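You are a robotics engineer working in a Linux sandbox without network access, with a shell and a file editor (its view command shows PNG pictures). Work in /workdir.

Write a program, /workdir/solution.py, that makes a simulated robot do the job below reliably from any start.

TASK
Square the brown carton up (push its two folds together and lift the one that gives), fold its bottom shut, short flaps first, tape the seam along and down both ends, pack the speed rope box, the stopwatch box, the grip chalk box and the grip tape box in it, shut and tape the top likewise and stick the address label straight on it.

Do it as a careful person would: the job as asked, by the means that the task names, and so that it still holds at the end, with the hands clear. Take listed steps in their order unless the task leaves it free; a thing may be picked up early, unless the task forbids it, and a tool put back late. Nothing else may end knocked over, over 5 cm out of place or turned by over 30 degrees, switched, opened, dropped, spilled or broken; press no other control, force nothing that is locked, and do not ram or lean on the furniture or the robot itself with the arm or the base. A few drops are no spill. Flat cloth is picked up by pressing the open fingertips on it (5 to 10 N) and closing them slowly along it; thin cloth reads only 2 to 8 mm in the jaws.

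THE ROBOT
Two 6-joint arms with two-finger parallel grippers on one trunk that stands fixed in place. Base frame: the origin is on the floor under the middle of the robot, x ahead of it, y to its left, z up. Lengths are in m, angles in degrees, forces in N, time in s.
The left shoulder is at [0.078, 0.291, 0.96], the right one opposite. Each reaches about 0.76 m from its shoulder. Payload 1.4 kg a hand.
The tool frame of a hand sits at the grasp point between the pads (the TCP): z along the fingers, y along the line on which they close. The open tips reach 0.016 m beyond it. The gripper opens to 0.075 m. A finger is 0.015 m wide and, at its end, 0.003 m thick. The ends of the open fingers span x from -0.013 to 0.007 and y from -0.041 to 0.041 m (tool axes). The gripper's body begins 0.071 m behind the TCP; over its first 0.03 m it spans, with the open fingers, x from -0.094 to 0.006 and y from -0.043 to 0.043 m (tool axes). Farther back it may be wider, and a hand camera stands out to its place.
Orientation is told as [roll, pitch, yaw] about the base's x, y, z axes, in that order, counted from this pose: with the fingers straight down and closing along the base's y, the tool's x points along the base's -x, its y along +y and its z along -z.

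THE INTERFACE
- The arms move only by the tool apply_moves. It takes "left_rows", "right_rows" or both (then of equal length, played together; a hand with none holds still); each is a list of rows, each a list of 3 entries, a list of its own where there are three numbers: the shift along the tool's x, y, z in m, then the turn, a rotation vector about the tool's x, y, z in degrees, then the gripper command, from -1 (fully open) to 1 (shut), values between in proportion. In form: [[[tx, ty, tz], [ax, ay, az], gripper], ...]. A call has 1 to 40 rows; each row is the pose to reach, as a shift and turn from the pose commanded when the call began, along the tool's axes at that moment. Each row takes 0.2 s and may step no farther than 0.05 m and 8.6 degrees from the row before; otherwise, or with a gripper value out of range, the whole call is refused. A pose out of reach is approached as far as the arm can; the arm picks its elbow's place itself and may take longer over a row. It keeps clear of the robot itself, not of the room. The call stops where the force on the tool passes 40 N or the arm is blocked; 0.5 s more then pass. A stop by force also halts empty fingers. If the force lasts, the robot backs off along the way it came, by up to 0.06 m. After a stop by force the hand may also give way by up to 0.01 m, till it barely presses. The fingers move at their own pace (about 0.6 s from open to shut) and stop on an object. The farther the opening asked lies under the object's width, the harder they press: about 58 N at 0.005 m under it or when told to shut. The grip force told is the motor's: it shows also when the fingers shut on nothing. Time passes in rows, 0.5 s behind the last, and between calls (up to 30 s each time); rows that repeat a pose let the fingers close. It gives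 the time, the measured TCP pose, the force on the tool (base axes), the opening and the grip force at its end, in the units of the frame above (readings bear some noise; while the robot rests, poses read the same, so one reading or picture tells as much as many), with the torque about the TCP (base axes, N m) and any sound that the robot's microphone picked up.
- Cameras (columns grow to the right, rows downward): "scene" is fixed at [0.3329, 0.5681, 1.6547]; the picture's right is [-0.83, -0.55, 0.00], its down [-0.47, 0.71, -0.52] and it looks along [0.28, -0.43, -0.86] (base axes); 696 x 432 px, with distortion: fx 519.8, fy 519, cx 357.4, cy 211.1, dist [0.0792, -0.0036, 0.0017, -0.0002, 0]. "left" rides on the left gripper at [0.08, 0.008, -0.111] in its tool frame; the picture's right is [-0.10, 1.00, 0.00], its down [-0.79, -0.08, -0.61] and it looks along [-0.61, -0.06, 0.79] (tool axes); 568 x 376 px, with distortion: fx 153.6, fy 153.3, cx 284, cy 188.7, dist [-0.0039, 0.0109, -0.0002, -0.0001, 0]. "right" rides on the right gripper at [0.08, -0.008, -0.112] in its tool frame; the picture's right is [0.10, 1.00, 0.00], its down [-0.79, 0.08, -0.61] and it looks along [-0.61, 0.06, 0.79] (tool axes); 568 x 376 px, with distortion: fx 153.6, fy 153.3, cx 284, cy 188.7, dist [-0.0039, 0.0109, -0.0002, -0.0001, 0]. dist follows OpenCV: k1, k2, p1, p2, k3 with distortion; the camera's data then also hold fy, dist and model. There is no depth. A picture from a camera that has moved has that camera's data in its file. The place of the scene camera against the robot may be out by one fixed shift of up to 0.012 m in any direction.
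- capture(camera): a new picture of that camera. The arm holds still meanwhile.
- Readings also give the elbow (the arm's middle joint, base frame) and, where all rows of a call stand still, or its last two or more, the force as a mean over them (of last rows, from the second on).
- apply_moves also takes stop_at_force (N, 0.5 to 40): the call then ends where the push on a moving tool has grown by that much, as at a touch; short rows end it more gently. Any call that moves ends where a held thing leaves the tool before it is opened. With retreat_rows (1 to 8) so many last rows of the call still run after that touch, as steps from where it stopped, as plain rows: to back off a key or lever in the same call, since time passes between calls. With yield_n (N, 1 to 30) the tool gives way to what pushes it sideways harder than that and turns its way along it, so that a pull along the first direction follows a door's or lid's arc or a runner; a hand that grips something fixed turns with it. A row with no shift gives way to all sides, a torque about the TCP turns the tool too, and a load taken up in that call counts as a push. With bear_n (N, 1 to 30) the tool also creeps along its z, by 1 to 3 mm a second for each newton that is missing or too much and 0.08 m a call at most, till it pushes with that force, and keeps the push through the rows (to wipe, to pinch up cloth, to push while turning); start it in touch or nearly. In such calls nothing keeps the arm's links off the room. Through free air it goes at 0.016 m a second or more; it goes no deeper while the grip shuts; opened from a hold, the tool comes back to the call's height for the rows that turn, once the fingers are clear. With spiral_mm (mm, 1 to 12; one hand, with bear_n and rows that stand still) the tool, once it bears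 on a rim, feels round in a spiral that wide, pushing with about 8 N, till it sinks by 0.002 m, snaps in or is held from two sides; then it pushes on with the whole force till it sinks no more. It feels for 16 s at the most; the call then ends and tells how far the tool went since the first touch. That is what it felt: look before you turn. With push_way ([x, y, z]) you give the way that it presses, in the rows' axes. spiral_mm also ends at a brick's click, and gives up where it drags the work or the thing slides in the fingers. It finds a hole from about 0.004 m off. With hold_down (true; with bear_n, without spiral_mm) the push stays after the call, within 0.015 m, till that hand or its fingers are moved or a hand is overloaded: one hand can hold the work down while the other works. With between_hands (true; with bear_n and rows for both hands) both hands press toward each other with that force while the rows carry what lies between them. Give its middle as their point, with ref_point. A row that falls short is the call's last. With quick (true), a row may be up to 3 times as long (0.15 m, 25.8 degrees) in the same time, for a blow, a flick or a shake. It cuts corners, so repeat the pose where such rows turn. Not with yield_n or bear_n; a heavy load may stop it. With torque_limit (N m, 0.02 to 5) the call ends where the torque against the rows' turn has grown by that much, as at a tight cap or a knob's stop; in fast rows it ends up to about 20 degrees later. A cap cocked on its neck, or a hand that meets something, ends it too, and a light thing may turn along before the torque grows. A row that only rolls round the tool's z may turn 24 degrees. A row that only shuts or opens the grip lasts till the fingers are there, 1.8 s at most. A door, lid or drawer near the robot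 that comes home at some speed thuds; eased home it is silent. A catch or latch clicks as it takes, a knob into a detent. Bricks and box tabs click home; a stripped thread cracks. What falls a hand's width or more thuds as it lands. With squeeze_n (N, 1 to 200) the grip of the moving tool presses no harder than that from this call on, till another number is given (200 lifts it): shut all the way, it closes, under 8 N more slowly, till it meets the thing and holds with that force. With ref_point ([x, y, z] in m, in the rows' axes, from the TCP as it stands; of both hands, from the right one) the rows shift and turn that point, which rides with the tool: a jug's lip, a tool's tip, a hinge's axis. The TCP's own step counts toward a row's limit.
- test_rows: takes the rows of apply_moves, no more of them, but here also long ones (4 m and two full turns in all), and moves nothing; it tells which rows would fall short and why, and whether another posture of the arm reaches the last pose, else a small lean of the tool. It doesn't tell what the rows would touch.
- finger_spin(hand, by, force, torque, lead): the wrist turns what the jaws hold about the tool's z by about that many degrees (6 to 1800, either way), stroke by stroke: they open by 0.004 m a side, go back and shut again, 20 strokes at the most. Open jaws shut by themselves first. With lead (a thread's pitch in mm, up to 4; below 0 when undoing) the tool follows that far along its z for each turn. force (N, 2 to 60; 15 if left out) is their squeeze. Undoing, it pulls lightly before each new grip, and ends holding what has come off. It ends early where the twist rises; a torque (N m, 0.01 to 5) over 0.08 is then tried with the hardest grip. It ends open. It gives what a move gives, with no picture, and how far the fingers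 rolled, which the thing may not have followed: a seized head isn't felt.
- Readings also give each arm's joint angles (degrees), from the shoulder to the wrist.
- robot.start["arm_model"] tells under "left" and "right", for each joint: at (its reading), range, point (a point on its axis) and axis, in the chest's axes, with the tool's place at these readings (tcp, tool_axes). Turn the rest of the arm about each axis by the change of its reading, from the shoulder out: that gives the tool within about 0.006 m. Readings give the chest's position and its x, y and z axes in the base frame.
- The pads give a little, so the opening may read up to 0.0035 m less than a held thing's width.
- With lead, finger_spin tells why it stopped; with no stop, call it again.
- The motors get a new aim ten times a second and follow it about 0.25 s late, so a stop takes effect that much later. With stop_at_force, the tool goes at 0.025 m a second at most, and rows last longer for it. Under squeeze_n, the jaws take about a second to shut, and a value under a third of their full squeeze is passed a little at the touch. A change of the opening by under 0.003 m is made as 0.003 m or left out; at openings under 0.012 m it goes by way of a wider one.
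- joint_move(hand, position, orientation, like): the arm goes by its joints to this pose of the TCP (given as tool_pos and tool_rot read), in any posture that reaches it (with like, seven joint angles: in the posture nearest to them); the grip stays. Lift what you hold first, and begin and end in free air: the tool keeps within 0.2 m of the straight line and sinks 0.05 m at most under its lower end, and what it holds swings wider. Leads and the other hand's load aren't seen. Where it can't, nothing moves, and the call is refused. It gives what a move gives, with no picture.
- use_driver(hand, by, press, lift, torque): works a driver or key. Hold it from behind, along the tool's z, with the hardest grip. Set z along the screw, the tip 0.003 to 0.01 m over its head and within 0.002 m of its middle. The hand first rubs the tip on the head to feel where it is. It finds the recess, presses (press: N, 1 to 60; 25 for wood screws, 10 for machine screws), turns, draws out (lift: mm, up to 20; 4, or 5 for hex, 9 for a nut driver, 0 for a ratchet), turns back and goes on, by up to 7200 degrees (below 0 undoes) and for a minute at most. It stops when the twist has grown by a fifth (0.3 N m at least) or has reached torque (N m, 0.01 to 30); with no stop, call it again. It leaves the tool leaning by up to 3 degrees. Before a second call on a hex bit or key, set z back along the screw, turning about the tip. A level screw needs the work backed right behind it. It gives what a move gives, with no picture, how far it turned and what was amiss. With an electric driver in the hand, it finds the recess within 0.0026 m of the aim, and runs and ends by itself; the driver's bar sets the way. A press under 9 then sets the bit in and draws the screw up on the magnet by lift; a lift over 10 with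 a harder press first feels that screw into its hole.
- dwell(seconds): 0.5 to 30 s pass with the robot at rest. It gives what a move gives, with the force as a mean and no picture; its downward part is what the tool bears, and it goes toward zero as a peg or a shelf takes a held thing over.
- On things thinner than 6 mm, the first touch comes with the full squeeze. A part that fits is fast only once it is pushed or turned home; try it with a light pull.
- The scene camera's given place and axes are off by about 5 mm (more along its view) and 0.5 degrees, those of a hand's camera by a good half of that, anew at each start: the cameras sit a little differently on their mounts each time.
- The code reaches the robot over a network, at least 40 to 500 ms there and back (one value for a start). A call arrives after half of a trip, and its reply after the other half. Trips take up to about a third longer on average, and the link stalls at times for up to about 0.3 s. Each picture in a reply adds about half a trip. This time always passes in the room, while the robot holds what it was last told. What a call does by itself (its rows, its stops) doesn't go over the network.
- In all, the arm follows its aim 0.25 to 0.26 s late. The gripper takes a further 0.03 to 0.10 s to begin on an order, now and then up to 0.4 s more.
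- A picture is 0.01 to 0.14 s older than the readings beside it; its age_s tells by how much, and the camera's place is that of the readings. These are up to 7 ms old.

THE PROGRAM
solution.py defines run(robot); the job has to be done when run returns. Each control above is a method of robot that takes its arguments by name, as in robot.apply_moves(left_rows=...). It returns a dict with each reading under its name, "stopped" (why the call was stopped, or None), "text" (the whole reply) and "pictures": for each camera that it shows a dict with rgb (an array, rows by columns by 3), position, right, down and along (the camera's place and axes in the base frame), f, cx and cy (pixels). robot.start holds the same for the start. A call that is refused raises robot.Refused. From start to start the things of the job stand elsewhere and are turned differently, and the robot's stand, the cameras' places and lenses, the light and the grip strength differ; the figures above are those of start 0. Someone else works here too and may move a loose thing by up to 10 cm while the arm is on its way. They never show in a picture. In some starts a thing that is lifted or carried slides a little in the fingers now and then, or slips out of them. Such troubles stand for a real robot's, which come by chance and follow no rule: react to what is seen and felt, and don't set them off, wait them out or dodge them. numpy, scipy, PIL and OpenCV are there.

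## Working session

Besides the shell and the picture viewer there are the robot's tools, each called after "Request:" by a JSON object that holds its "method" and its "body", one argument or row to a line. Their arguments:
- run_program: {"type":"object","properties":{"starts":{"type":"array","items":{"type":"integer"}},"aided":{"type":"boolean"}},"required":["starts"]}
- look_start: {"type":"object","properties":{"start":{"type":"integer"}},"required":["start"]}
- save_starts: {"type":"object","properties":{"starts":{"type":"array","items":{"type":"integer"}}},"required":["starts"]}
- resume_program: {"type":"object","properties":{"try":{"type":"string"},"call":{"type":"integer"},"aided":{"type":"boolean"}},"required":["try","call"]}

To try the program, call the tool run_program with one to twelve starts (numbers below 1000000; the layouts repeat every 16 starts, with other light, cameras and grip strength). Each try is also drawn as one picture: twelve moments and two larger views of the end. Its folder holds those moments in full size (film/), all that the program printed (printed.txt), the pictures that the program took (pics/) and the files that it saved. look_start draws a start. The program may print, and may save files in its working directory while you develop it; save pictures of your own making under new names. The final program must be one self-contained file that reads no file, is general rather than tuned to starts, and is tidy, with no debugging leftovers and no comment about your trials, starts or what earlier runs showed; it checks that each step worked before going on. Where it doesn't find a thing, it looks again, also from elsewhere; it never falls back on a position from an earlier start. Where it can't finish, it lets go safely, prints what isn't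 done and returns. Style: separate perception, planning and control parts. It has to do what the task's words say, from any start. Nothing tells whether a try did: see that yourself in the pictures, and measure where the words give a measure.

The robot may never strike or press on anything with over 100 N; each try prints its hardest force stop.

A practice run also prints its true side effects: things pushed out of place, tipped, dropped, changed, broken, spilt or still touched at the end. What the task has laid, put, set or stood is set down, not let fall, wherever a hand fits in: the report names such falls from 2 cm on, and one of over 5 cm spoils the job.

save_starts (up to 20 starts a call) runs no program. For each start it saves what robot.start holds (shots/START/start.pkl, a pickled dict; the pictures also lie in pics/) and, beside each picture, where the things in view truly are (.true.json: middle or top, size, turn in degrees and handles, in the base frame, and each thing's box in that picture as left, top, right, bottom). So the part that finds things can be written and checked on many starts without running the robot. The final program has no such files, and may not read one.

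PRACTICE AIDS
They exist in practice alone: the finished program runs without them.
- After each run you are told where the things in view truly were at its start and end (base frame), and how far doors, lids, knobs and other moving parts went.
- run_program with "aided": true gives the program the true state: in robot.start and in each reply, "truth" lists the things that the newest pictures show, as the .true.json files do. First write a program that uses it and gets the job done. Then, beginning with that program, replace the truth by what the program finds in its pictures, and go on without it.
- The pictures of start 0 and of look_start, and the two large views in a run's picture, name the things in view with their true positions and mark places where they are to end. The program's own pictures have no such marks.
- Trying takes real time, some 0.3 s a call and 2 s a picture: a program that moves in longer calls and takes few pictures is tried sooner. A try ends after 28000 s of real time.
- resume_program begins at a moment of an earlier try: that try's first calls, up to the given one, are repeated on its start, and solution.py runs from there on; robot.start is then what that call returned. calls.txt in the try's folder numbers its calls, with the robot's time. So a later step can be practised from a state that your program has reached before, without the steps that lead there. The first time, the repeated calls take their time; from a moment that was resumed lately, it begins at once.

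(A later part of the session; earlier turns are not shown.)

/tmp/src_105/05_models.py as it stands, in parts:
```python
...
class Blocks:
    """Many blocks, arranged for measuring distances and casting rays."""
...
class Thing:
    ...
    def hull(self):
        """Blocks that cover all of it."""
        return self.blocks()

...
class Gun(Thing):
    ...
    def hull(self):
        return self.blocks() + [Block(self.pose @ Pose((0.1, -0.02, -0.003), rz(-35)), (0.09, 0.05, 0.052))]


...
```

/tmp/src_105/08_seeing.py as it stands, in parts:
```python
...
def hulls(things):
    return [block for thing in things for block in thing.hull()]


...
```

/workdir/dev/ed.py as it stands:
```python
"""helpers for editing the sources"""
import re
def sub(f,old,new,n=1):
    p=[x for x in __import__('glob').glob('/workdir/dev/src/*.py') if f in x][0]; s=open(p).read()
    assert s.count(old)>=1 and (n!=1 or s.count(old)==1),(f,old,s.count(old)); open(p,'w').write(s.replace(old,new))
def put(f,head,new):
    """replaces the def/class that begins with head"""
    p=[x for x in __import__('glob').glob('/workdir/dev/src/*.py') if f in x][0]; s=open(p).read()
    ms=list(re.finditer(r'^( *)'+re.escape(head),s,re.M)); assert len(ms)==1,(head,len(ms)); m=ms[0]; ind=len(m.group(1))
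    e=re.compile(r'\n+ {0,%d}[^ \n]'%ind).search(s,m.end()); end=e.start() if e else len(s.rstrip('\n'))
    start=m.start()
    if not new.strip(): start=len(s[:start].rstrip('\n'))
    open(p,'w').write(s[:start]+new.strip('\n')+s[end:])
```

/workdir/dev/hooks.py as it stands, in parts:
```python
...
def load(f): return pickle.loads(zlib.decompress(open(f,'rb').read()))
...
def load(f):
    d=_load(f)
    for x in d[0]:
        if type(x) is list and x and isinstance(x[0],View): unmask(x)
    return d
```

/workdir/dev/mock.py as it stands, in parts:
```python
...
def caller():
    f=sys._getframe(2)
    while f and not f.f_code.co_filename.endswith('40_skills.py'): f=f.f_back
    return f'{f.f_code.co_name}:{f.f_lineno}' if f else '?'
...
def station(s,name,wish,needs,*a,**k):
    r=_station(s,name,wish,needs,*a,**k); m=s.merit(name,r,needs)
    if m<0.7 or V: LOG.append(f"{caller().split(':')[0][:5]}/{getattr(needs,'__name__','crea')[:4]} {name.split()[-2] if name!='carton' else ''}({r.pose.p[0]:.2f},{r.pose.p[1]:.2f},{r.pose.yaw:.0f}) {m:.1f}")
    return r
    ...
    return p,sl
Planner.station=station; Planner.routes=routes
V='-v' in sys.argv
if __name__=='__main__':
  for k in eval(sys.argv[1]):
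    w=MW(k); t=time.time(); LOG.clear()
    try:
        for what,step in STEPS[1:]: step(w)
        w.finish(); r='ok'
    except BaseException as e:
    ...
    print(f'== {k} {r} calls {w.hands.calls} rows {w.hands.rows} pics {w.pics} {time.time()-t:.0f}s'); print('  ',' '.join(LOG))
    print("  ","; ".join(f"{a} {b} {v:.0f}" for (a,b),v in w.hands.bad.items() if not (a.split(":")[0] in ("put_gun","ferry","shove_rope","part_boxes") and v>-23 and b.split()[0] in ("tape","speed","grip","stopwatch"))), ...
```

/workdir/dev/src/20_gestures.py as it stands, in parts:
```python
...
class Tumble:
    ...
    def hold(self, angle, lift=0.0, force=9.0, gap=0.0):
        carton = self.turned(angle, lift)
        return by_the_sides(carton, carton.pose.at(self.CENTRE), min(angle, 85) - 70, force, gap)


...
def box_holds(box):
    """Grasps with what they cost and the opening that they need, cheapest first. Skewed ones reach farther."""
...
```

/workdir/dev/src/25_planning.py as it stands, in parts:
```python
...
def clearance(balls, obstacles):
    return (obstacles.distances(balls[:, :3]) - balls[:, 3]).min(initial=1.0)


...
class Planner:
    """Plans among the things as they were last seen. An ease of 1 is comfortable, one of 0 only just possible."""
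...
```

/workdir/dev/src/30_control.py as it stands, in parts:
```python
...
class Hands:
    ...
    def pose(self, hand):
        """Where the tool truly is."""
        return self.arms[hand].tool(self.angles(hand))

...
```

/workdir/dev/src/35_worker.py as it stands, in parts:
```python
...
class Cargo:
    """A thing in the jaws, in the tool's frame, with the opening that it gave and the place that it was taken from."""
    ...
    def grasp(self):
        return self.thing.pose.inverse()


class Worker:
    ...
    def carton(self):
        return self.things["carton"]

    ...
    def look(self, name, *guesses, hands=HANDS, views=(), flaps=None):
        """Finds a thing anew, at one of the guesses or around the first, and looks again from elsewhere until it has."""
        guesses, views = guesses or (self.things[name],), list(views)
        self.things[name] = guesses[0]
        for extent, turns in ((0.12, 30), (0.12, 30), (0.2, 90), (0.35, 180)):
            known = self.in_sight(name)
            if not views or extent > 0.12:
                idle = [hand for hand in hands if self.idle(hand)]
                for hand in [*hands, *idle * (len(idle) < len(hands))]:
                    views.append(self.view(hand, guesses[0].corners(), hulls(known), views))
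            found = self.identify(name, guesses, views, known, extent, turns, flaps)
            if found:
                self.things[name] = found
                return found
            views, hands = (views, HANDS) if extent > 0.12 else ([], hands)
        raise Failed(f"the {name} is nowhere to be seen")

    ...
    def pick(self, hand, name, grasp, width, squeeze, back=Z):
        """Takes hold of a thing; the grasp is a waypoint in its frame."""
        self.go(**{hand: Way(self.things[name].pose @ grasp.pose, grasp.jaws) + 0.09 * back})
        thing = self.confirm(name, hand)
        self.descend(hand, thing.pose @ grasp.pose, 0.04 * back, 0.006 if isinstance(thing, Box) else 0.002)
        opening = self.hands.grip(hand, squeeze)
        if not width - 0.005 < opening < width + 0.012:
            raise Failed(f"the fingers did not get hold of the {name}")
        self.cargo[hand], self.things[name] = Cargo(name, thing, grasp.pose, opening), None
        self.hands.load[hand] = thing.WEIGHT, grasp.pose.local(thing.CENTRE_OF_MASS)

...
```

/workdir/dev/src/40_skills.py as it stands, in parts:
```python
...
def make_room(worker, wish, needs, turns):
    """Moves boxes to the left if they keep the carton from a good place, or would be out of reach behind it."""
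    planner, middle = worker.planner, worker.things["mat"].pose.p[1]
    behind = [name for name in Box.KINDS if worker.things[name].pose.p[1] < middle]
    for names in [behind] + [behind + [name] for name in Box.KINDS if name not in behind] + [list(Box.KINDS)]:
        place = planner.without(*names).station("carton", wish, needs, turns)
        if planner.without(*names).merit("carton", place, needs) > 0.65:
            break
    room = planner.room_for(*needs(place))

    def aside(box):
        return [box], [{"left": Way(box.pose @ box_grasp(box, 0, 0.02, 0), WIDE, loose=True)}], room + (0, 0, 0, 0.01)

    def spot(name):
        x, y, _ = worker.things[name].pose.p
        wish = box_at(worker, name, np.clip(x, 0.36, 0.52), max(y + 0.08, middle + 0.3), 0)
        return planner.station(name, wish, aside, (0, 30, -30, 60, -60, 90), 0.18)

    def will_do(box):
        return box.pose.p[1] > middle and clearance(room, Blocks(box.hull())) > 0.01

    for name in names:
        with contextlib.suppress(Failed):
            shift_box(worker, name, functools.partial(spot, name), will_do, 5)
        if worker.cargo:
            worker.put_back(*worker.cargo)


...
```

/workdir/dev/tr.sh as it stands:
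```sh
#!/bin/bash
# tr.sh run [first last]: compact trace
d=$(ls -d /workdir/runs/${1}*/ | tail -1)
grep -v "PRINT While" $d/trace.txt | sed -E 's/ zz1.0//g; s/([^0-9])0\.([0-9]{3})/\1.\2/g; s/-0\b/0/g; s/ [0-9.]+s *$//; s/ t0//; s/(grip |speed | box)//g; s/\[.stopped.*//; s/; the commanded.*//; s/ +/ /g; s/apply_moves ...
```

```bash
cd /workdir/dev; ./tr.sh 105_start19 | grep -i "chalk" | head -30 | cut -c1-130; python - <<'E'
from dk import *
things,arms=pickle.load(open('/tmp/mw.pkl','rb')); P=Planner(arms,things); name='grip chalk box'; box=things[name]
V,arms,T,W,G=pickle.load(open(f'/workdir/dev/cal/sw3.pkl','rb')); print([ (n,np.round(t.pose.p,3),round(t.pose.yaw)) for n,t in W.items()])
E
```

```text
 chalk (.706,-.029,.738) y164 ERR 0,0,0 y0.3
 408 1041s take_box chalk
 408 1041s hand_over chalk
 408 1041s shift_box chalk 8
 408 1041s ferry chalk (.390,.068,.740) y0
 408 1041s drag_box chalk (.390,.068,.740) y0
 ~411 chalk 1v (.705,-.031,.738) y163 sup0.59 ERR 0,-2,0 y-1.2
 ~415 chalk 1v (.695,-.100,.738) y161 sup0.59 ERR -1,1,0 y0.6
 415 1065s ferry chalk (.390,.068,.740) y0
 ~417 chalk 1v (.695,-.099,.738) y163 sup0.58 ERR -1,2,0 y0.5
 ~428 chalk 1v NOT FOUND 0.2s true (.392,.071,.740) y179
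 ~429 chalk 1v NOT FOUND 0.2s true (.392,.071,.740) y179
 ~430 chalk 1v NOT FOUND 0.2s true (.392,.071,.740) y179
 ~435 chalk 3v (.391,.069,.740) y179 sup0.47 ERR -1,-2,0 y0.2
 ~438 chalk 1v (.390,.069,.740) y-1 sup0.59 ERR -2,-2,0 y0.5
 ~446 cargo chalk moved [-5. 0. -1.] [0. 0. 0.] sup0.63 ERR(tool) [1. 2. 1.] tilt 0 mine 0
 chalk (.035,-.023,-.025) y-89 ERR 1,-1,0 y0.8 (.034,-.023,-.025) y-90
 chalk (.035,-.024,-.025) y-90 ERR 0,-2,0 y0.2 (.034,-.022,-.025) y-90
 chalk (.065,-.034,-.025) y-89 ERR 3,-11,0 y2.9 (.062,-.023,-.025) y-92
 chalk (.065,-.032,-.025) y-90 ERR 3,-9,0 y1.9 (.062,-.023,-.025) y-92
[('carton', array([ 0.472, -0.097,  0.729]), -102), ('mat', array([ 0.491, -0.069,  0.721]), 0), ('tape gun', array([ 0.517, -0.419,  0.749]), 1), ('label feeder', array([ 0.793, -0.252,  0.756]), 12), ('speed rope box', array([0.521, 0.326, 0.738]), 65), ('grip chalk box', array([ 0.706, -0.03 ,  0.738]), 164), ('grip tape box', array([0.643, 0.222, 0.737]), 117), ('stopwatch box', array([0.392, 0.179, 0.734]), 100), ('placard', array([0.795, 0.115, 0.72 ]), 4)]
```

```bash
cd /workdir/dev; cat > e4.py <<'E'
from ed import *
sub('40_skills','''    """Moves boxes to the left if they keep the carton from a good place, or would be out of reach behind it."""
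    planner, middle = worker.planner, worker.things["mat"].pose.p[1]
    behind = [name for name in Box.KINDS if worker.things[name].pose.p[1] < middle]
''','''    """Moves boxes to the left if they keep the carton from a good place, or would be hard to reach behind it."""
    planner, middle = worker.planner, worker.things["mat"].pose.p[1]

    def at_hand(box):
        return box.pose.p[1] > middle and any(hand == "left" for _, hand, _ in planner.box_holds(box.name))

    behind = [name for name in Box.KINDS if not at_hand(worker.things[name])]
''')
sub('40_skills','''        return box.pose.p[1] > middle and clearance(room, Blocks(box.hull())) > 0.01
''','''        return at_hand(box) and clearance(room, Blocks(box.hull())) > 0.01
''')
E
python e4.py; python - <<'E'
s=open('mock.py').read()
s=s.replace("Planner.station=station; Planner.routes=routes","""Planner.station=station; Planner.routes=routes
def _logged(n):
    f=getattr(sol,n)
    def g(w,name,spot):
        b=w.things[name].pose.p; LOG.append(f'{n[0].upper()}{"pre" if w.carton.shear<15 else ""}:{name.split()[-2][:4]}({b[0]:.2f},{b[1]:.2f})') if n!='ferry' or w.carton.shear<15 or b[0]>0.62 else 0
        return f(w,name,spot)
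    sol.__dict__[n]=g
_logged('ferry'); _logged('drag_box')""").replace("if not (a.split(\":\")[0] in","if not b.startswith('label feeder') and not (a.split(\":\")[0] in").replace("if m<0.7 or V:","if m<0.7 and not caller().startswith('make_') or V:")
open('mock.py','w').write(s)
E
export OMP_NUM_THREADS=1 OPENBLAS_NUM_THREADS=1; (python mock.py 'range(0,8)' > /tmp/m0.txt 2>&1 &  python mock.py 'range(8,16)' > /tmp/m1.txt 2>&1; wait); cat /tmp/m0.txt /tmp/m1.txt | grep -v '^ *$' | cut -c1-420
```

```text
== 0 ok calls 508 rows 5711 pics 112 21s
   Fpre:chal(0.76,0.11) Dpre:chal(0.76,0.11) F:rope(0.68,0.25) F:chal(0.74,0.15)
== 1 ok calls 526 rows 5877 pics 114 32s
   Fpre:tape(0.63,-0.08) Fpre:tape(0.54,0.05) lay_g/gun_ tape(0.46,-0.46,46) 0.6 [slack ferry:169 -34]
== 2 ok calls 501 rows 5630 pics 110 28s
   F:tape(0.62,0.08)
   play:615 apart -3
== 3 ok calls 518 rows 5783 pics 114 43s
   Fpre:chal(0.71,-0.03) Dpre:chal(0.71,-0.03) Fpre:stop(0.39,0.18) F:chal(0.69,0.04) F:tape(0.64,0.22)
== 4 ok calls 516 rows 5758 pics 112 59s
   Fpre:stop(0.51,0.11) F:chal(0.69,0.21) F:tape(0.68,0.11)
== 5 ok calls 514 rows 5709 pics 112 52s
   Fpre:chal(0.52,0.19) bring/squa (0.42,-0.08,-96) 0.7 bring/need (0.49,-0.02,-38) 0.4
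   play:615 apart -25
== 6 ok calls 506 rows 5584 pics 112 76s
   Fpre:stop(0.33,0.20) bring/need (0.49,-0.10,-38) 0.3
   turn_long_flap:428 apart -8
== 7 ok calls 505 rows 5651 pics 110 23s
== 8 ok calls 530 rows 5805 pics 120 54s
   Fpre:rope(0.42,0.37) bring/need (0.53,0.01,-33) 0.1
   play:615 apart -24
== 9 ok calls 533 rows 5854 pics 116 79s
   Fpre:chal(0.47,0.18) Fpre:tape(0.59,0.13) Fpre:stop(0.31,0.20) bring/need (0.50,-0.08,-33) 0.7
== 10 ok calls 531 rows 5859 pics 116 33s
   Fpre:tape(0.69,-0.05) Fpre:rope(0.39,0.16) F:tape(0.64,0.09)
== 11 ok calls 519 rows 5751 pics 114 32s
   Fpre:tape(0.71,-0.07) F:chal(0.71,0.20) F:tape(0.64,0.07)
== 12 ok calls 501 rows 5651 pics 110 80s
   Fpre:chal(0.51,0.07) spot/asid tape(0.43,0.09,0) 0.6 Fpre:tape(0.60,-0.26) bring/squa (0.42,-0.20,-109) 0.5
== 13 ok calls 519 rows 5719 pics 112 58s
   Fpre:tape(0.52,0.22) bring/need (0.52,-0.02,-33) 0.6
   play:615 apart -3
While trying to move the grip tape box: the grip tape box is out of reach
== 14 FAIL Failed('the grip tape box is out of reach') drag_box:137 < g:64 < ferry:153 < g:64 < <lambda>:179 < until:48 calls 4 rows 56 pics 2 18s
   Fpre:tape(0.75,0.13) Dpre:tape(0.75,0.13) Fpre:tape(0.71,0.14) Dpre:tape(0.71,0.14)
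== 15 ok calls 513 rows 5762 pics 112 47s
   Fpre:chal(0.54,0.09) F:tape(0.67,0.20)
   play:615 apart -3
```

```bash
cd /workdir/runs; grep -h "has been moved" */printed.txt | sed 's/.*: the/the/' | sort | uniq -c; grep -l "gun has been moved\|carton has been moved\|feeder has been moved" */printed.txt; grep -n "first_seen" ../dev/src/*.py
```

```text
      3 the grip chalk box has been moved
     11 the grip tape box has been moved
      2 the label feeder has been moved
      3 the speed rope box has been moved
     10 the stopwatch box has been moved
      1 the tape gun has been moved
102_start4/printed.txt
103_start11/printed.txt
../dev/src/35_worker.py:32:        self.cargo, self.pinching, self.first_seen, self.packed = {}, set(), {}, {}
../dev/src/35_worker.py:146:        self.first_seen = dict(self.things)
../dev/src/35_worker.py:228:            self.find_dropped(name, self.first_seen[name].put(*carton.pose.at(box.pose.p)[:2], box.pose.yaw))
../dev/src/40_skills.py:658:    shift_gun(worker, worker.first_seen["tape gun"], "put the tape gun back")
```

```bash
cd /workdir/dev; ./tr.sh 102_start4 | grep -i "gun" | head -12 | cut -c1-130; ./tr.sh 103_start11 | grep -i "feeder\|label" | head -22 | cut -c1-130; grep -n "def recognise" -A48 src/12_tracking.py
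```

```text
 tape gun (.562,-.492,.749) y6 ERR 0,0,0 y0.0
 325 670s lay_gun_ready
 325 670s shift_gun (.475,-.428,.749) y58 lay the tape gun ready
 325 670s take_gun
 ~327 tape gun 1v NOT FOUND 0.3s true (.583,-.477,.749) y-13
 327 FAILED in take_gun: the tape gun has been moved
 336 692s take_gun
 ~338 tape gun 1v (.584,-.479,.749) y-13 sup0.46 ERR 1,-2,0 y0.6
 343 706s put_gun (.475,-.428,.749) y58
 ~349 tape gun 1v (.476,-.426,.749) y58 sup0.31 ERR 1,0,-1 y0.2 TILT 1
 356 736s take_gun
 ~358 tape gun 1v (.475,-.430,.750) y57 sup0.52 ERR 0,-4,0 y-1.1 TILT 1
 label feeder (.775,-.269,.756) y18 ERR -2,-1,0 y0.4
955 2450s stick_label
 955 2450s take_label
 ~957 label feeder 1v (.775,-.268,.756) y18 sup0.20 ERR -2,0,0 y0.3
 961 2470s lay_label
 ~966 cargo address label moved [0. 0. 0.] [0. 0. 0.] sup0.00 ERR(tool) [ 0. 0. -2.] tilt 39 mine 35
 972 FAILED in lay_label: a pose was out of reach
 979 2507s lay_label
 ~984 cargo address label moved [0. 0. 0.] [0. 0. 0.] sup0.00 ERR(tool) [ 0. 1. -2.] tilt 39 mine 35
 990 FAILED in lay_label: a pose was out of reach
 999 2542s lay_label
 ~1004 cargo address label moved [0. 0. 0.] [0. 0. 0.] sup0.00 ERR(tool) [ 0. -1. -2.] tilt 41 mine 35
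 1004 FAILED in lay_label: the address label has slipped out of the fingers
 ~1016 address label 2v NOT FOUND 0.3s true (.441,-.198,.808) y-75
 1016 2576s take_label
 ~1018 label feeder 1v NOT FOUND 0.2s true (.691,-.305,.760) y19
 1018 FAILED in take_label: the label feeder has been moved
 1029 2607s take_label
 ~1031 label feeder 1v NOT FOUND 0.2s true (.591,-.393,.772) y-61
 1031 FAILED in take_label: the label feeder has been moved
 1040 FAILED in stick_label: could not lay the label on
 PRINT STOPPED could not lay the label on
45:def recognise(guesses, views, known, extent, turns, flaps):
46-    """The best fit at one of the guesses or within an extent about the first; None if the views do not bear it out."""
47-    first, others = guesses[0], hulls(known)
48-    masked = [view.behind(others) for view in views]
49-
50-    def tried(things, doubt):
51-        return [doubted(refit(thing, views, others, 1), doubt) for thing in things]
52-
53-    fits = tried(guesses, 0) + tried(first.other_shapes(), 1)
54-    for k, form in enumerate([first] + first.other_forms()):
55-        for place in search(form, masked, (extent, extent), np.arange(-turns, turns + 1, 6), places=2, each=2):
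56-            fits += tried(place, 1 + 2 * k)
57-    fits += tried(max(fits, key=by_score).other_shapes(), 1)
58-    best = max((refit(found, views, others) for found in sorted(fits, key=by_score)[-3:]), key=by_score)
59-    if flaps:
60-        best = refit(seek_flaps(best, views, others, flaps), views, others)
61-    return best if best.support > best.SUPPORT * (1.4 if len(views) == 1 else 0.9) and best.filled > 0.3 else None
62-
63-
64-def fit_in_hand(thing, tool, views, others):
65-    """A thing, given in the tool's frame, where it has slid to between the jaws; None if the views do not show it."""
66-    def slid(x, y, z, *turn):
67-        return Pose((x, y, z), rotation(turn)) @ thing.pose
68-
69-    found = fit(lambda *x: thing.but(pose=tool @ slid(*x), sliding=x), thing.PLAY, views, others, 0.016)
70-    return found.but(pose=slid(*np.multiply(found.sliding, (1, 0, 1, 0, 1, 0)))) if found.support > 0.2 else None
71-
72-
73-def lies_there(thing, views, others):
74-    """Whether the views plainly show the thing where it is taken to be."""
75-    found = refit(thing, views, others)
76-    return found.support > 0.4 and found.filled > 0.5
77-
78-
79-def tape_track(carton, stretch):
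80-    """Points across the tape's way (rows), from the near end wall (below -0.103) over the top to the far one, and their normals."""
81-    along, across = np.meshgrid(np.arange(*stretch, 0.005), (-0.058, -0.045, -0.008, 0.008, 0.045, 0.058), indexing="ij")
82-    down = np.maximum(0, abs(along) - 0.103)
83-    points = np.stack([np.clip(along, -0.103, 0.103), across, 0.05 - down], -1)
84-    return carton.pose.at(points), np.where(down[:, :1] > 0, np.sign(along[:, :1]) * X, Z) @ carton.pose.R.T
85-
86-
87-def bare_length(carton, views, hiding):
88-    """Over what length of its way, from 3 cm down one end wall to 3 cm down the other, the tape is plainly missing."""
89-    points, normals = tape_track(carton, (-0.135, 0.136))
90-    contrast, clear_of_corners = np.full(len(points), np.nan), abs(abs(np.arange(-0.135, 0.136, 0.005)) - 0.103) > 0.007
91-    for view in views:
92-        pixels, sight = view.project(points), view.pose.p - points[:, 2]
93-        faced = (sight * normals).sum(1) > 0.25 * np.linalg.norm(sight, axis=1)
```

```bash
cd /workdir/dev; cat > e5.py <<'E'
from ed import *
sub('40_skills','''        return box.pose.p[1] > middle and any(hand == "left" for _, hand, _ in planner.box_holds(box.name))
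''','''        return box.pose.p[1] > middle and (box.pose.p[1] > 0.05 or any(hold[1] == "left" for hold in planner.box_holds(box.name)))
''')
sub('35_worker','self.cargo, self.pinching, self.first_seen, self.packed','self.cargo, self.pinching, self.homes, self.packed')
sub('35_worker','        self.first_seen = dict(self.things)\n','')
sub('35_worker','self.first_seen[name]','self.homes[name]')
sub('35_worker','''        self.cargo[hand], self.things[name] = Cargo(name, thing, grasp.pose, opening), None
''','''        self.homes.setdefault(name, thing)
        self.cargo[hand], self.things[name] = Cargo(name, thing, grasp.pose, opening), None
''')
sub('40_skills','worker.first_seen["tape gun"]','worker.homes["tape gun"]')
sub('35_worker','''        guesses, views = guesses or (self.things[name],), list(views)
''','''        guesses, views, earlier = guesses or (self.things[name],), list(views), []
''')
sub('35_worker','hulls(known), views))','hulls(known), earlier + views))')
sub('35_worker','''            views, hands = (views, HANDS) if extent > 0.12 else ([], hands)
''','''            if extent > 0.12:
                hands = HANDS
            else:
                earlier, views = earlier + views, []
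''')
E
python e5.py; export OMP_NUM_THREADS=1 OPENBLAS_NUM_THREADS=1; (python mock.py '[14,3]' > /tmp/m0.txt 2>&1 &  python mock.py '[0,11]' > /tmp/m1.txt 2>&1; wait); cat /tmp/m0.txt /tmp/m1.txt | grep -v '^ *$' | cut -c1-420; cat ../solution.py
```

```text
== 14 ok calls 543 rows 6144 pics 122 42s
   Fpre:rope(0.46,0.23) F:chal(0.62,0.14) F:tape(0.75,0.13) D:tape(0.75,0.13) F:tape(0.65,0.16) F:stop(0.71,0.25) D:stop(0.71,0.25) F:stop(0.63,0.20)
   play:615 apart -4
== 3 ok calls 518 rows 5783 pics 114 43s
   Fpre:chal(0.71,-0.03) Dpre:chal(0.71,-0.03) Fpre:stop(0.39,0.18) F:chal(0.69,0.04) F:tape(0.64,0.22)
== 0 ok calls 508 rows 5718 pics 112 19s
   F:rope(0.68,0.25) F:chal(0.76,0.11) D:chal(0.76,0.11) F:chal(0.71,0.20)
== 11 ok calls 519 rows 5751 pics 114 30s
   Fpre:tape(0.71,-0.07) F:chal(0.71,0.20) F:tape(0.64,0.07)
import sys; sys.path.insert(0,'/workdir/dev')
from hooks import *
def run(robot): full(robot)
```

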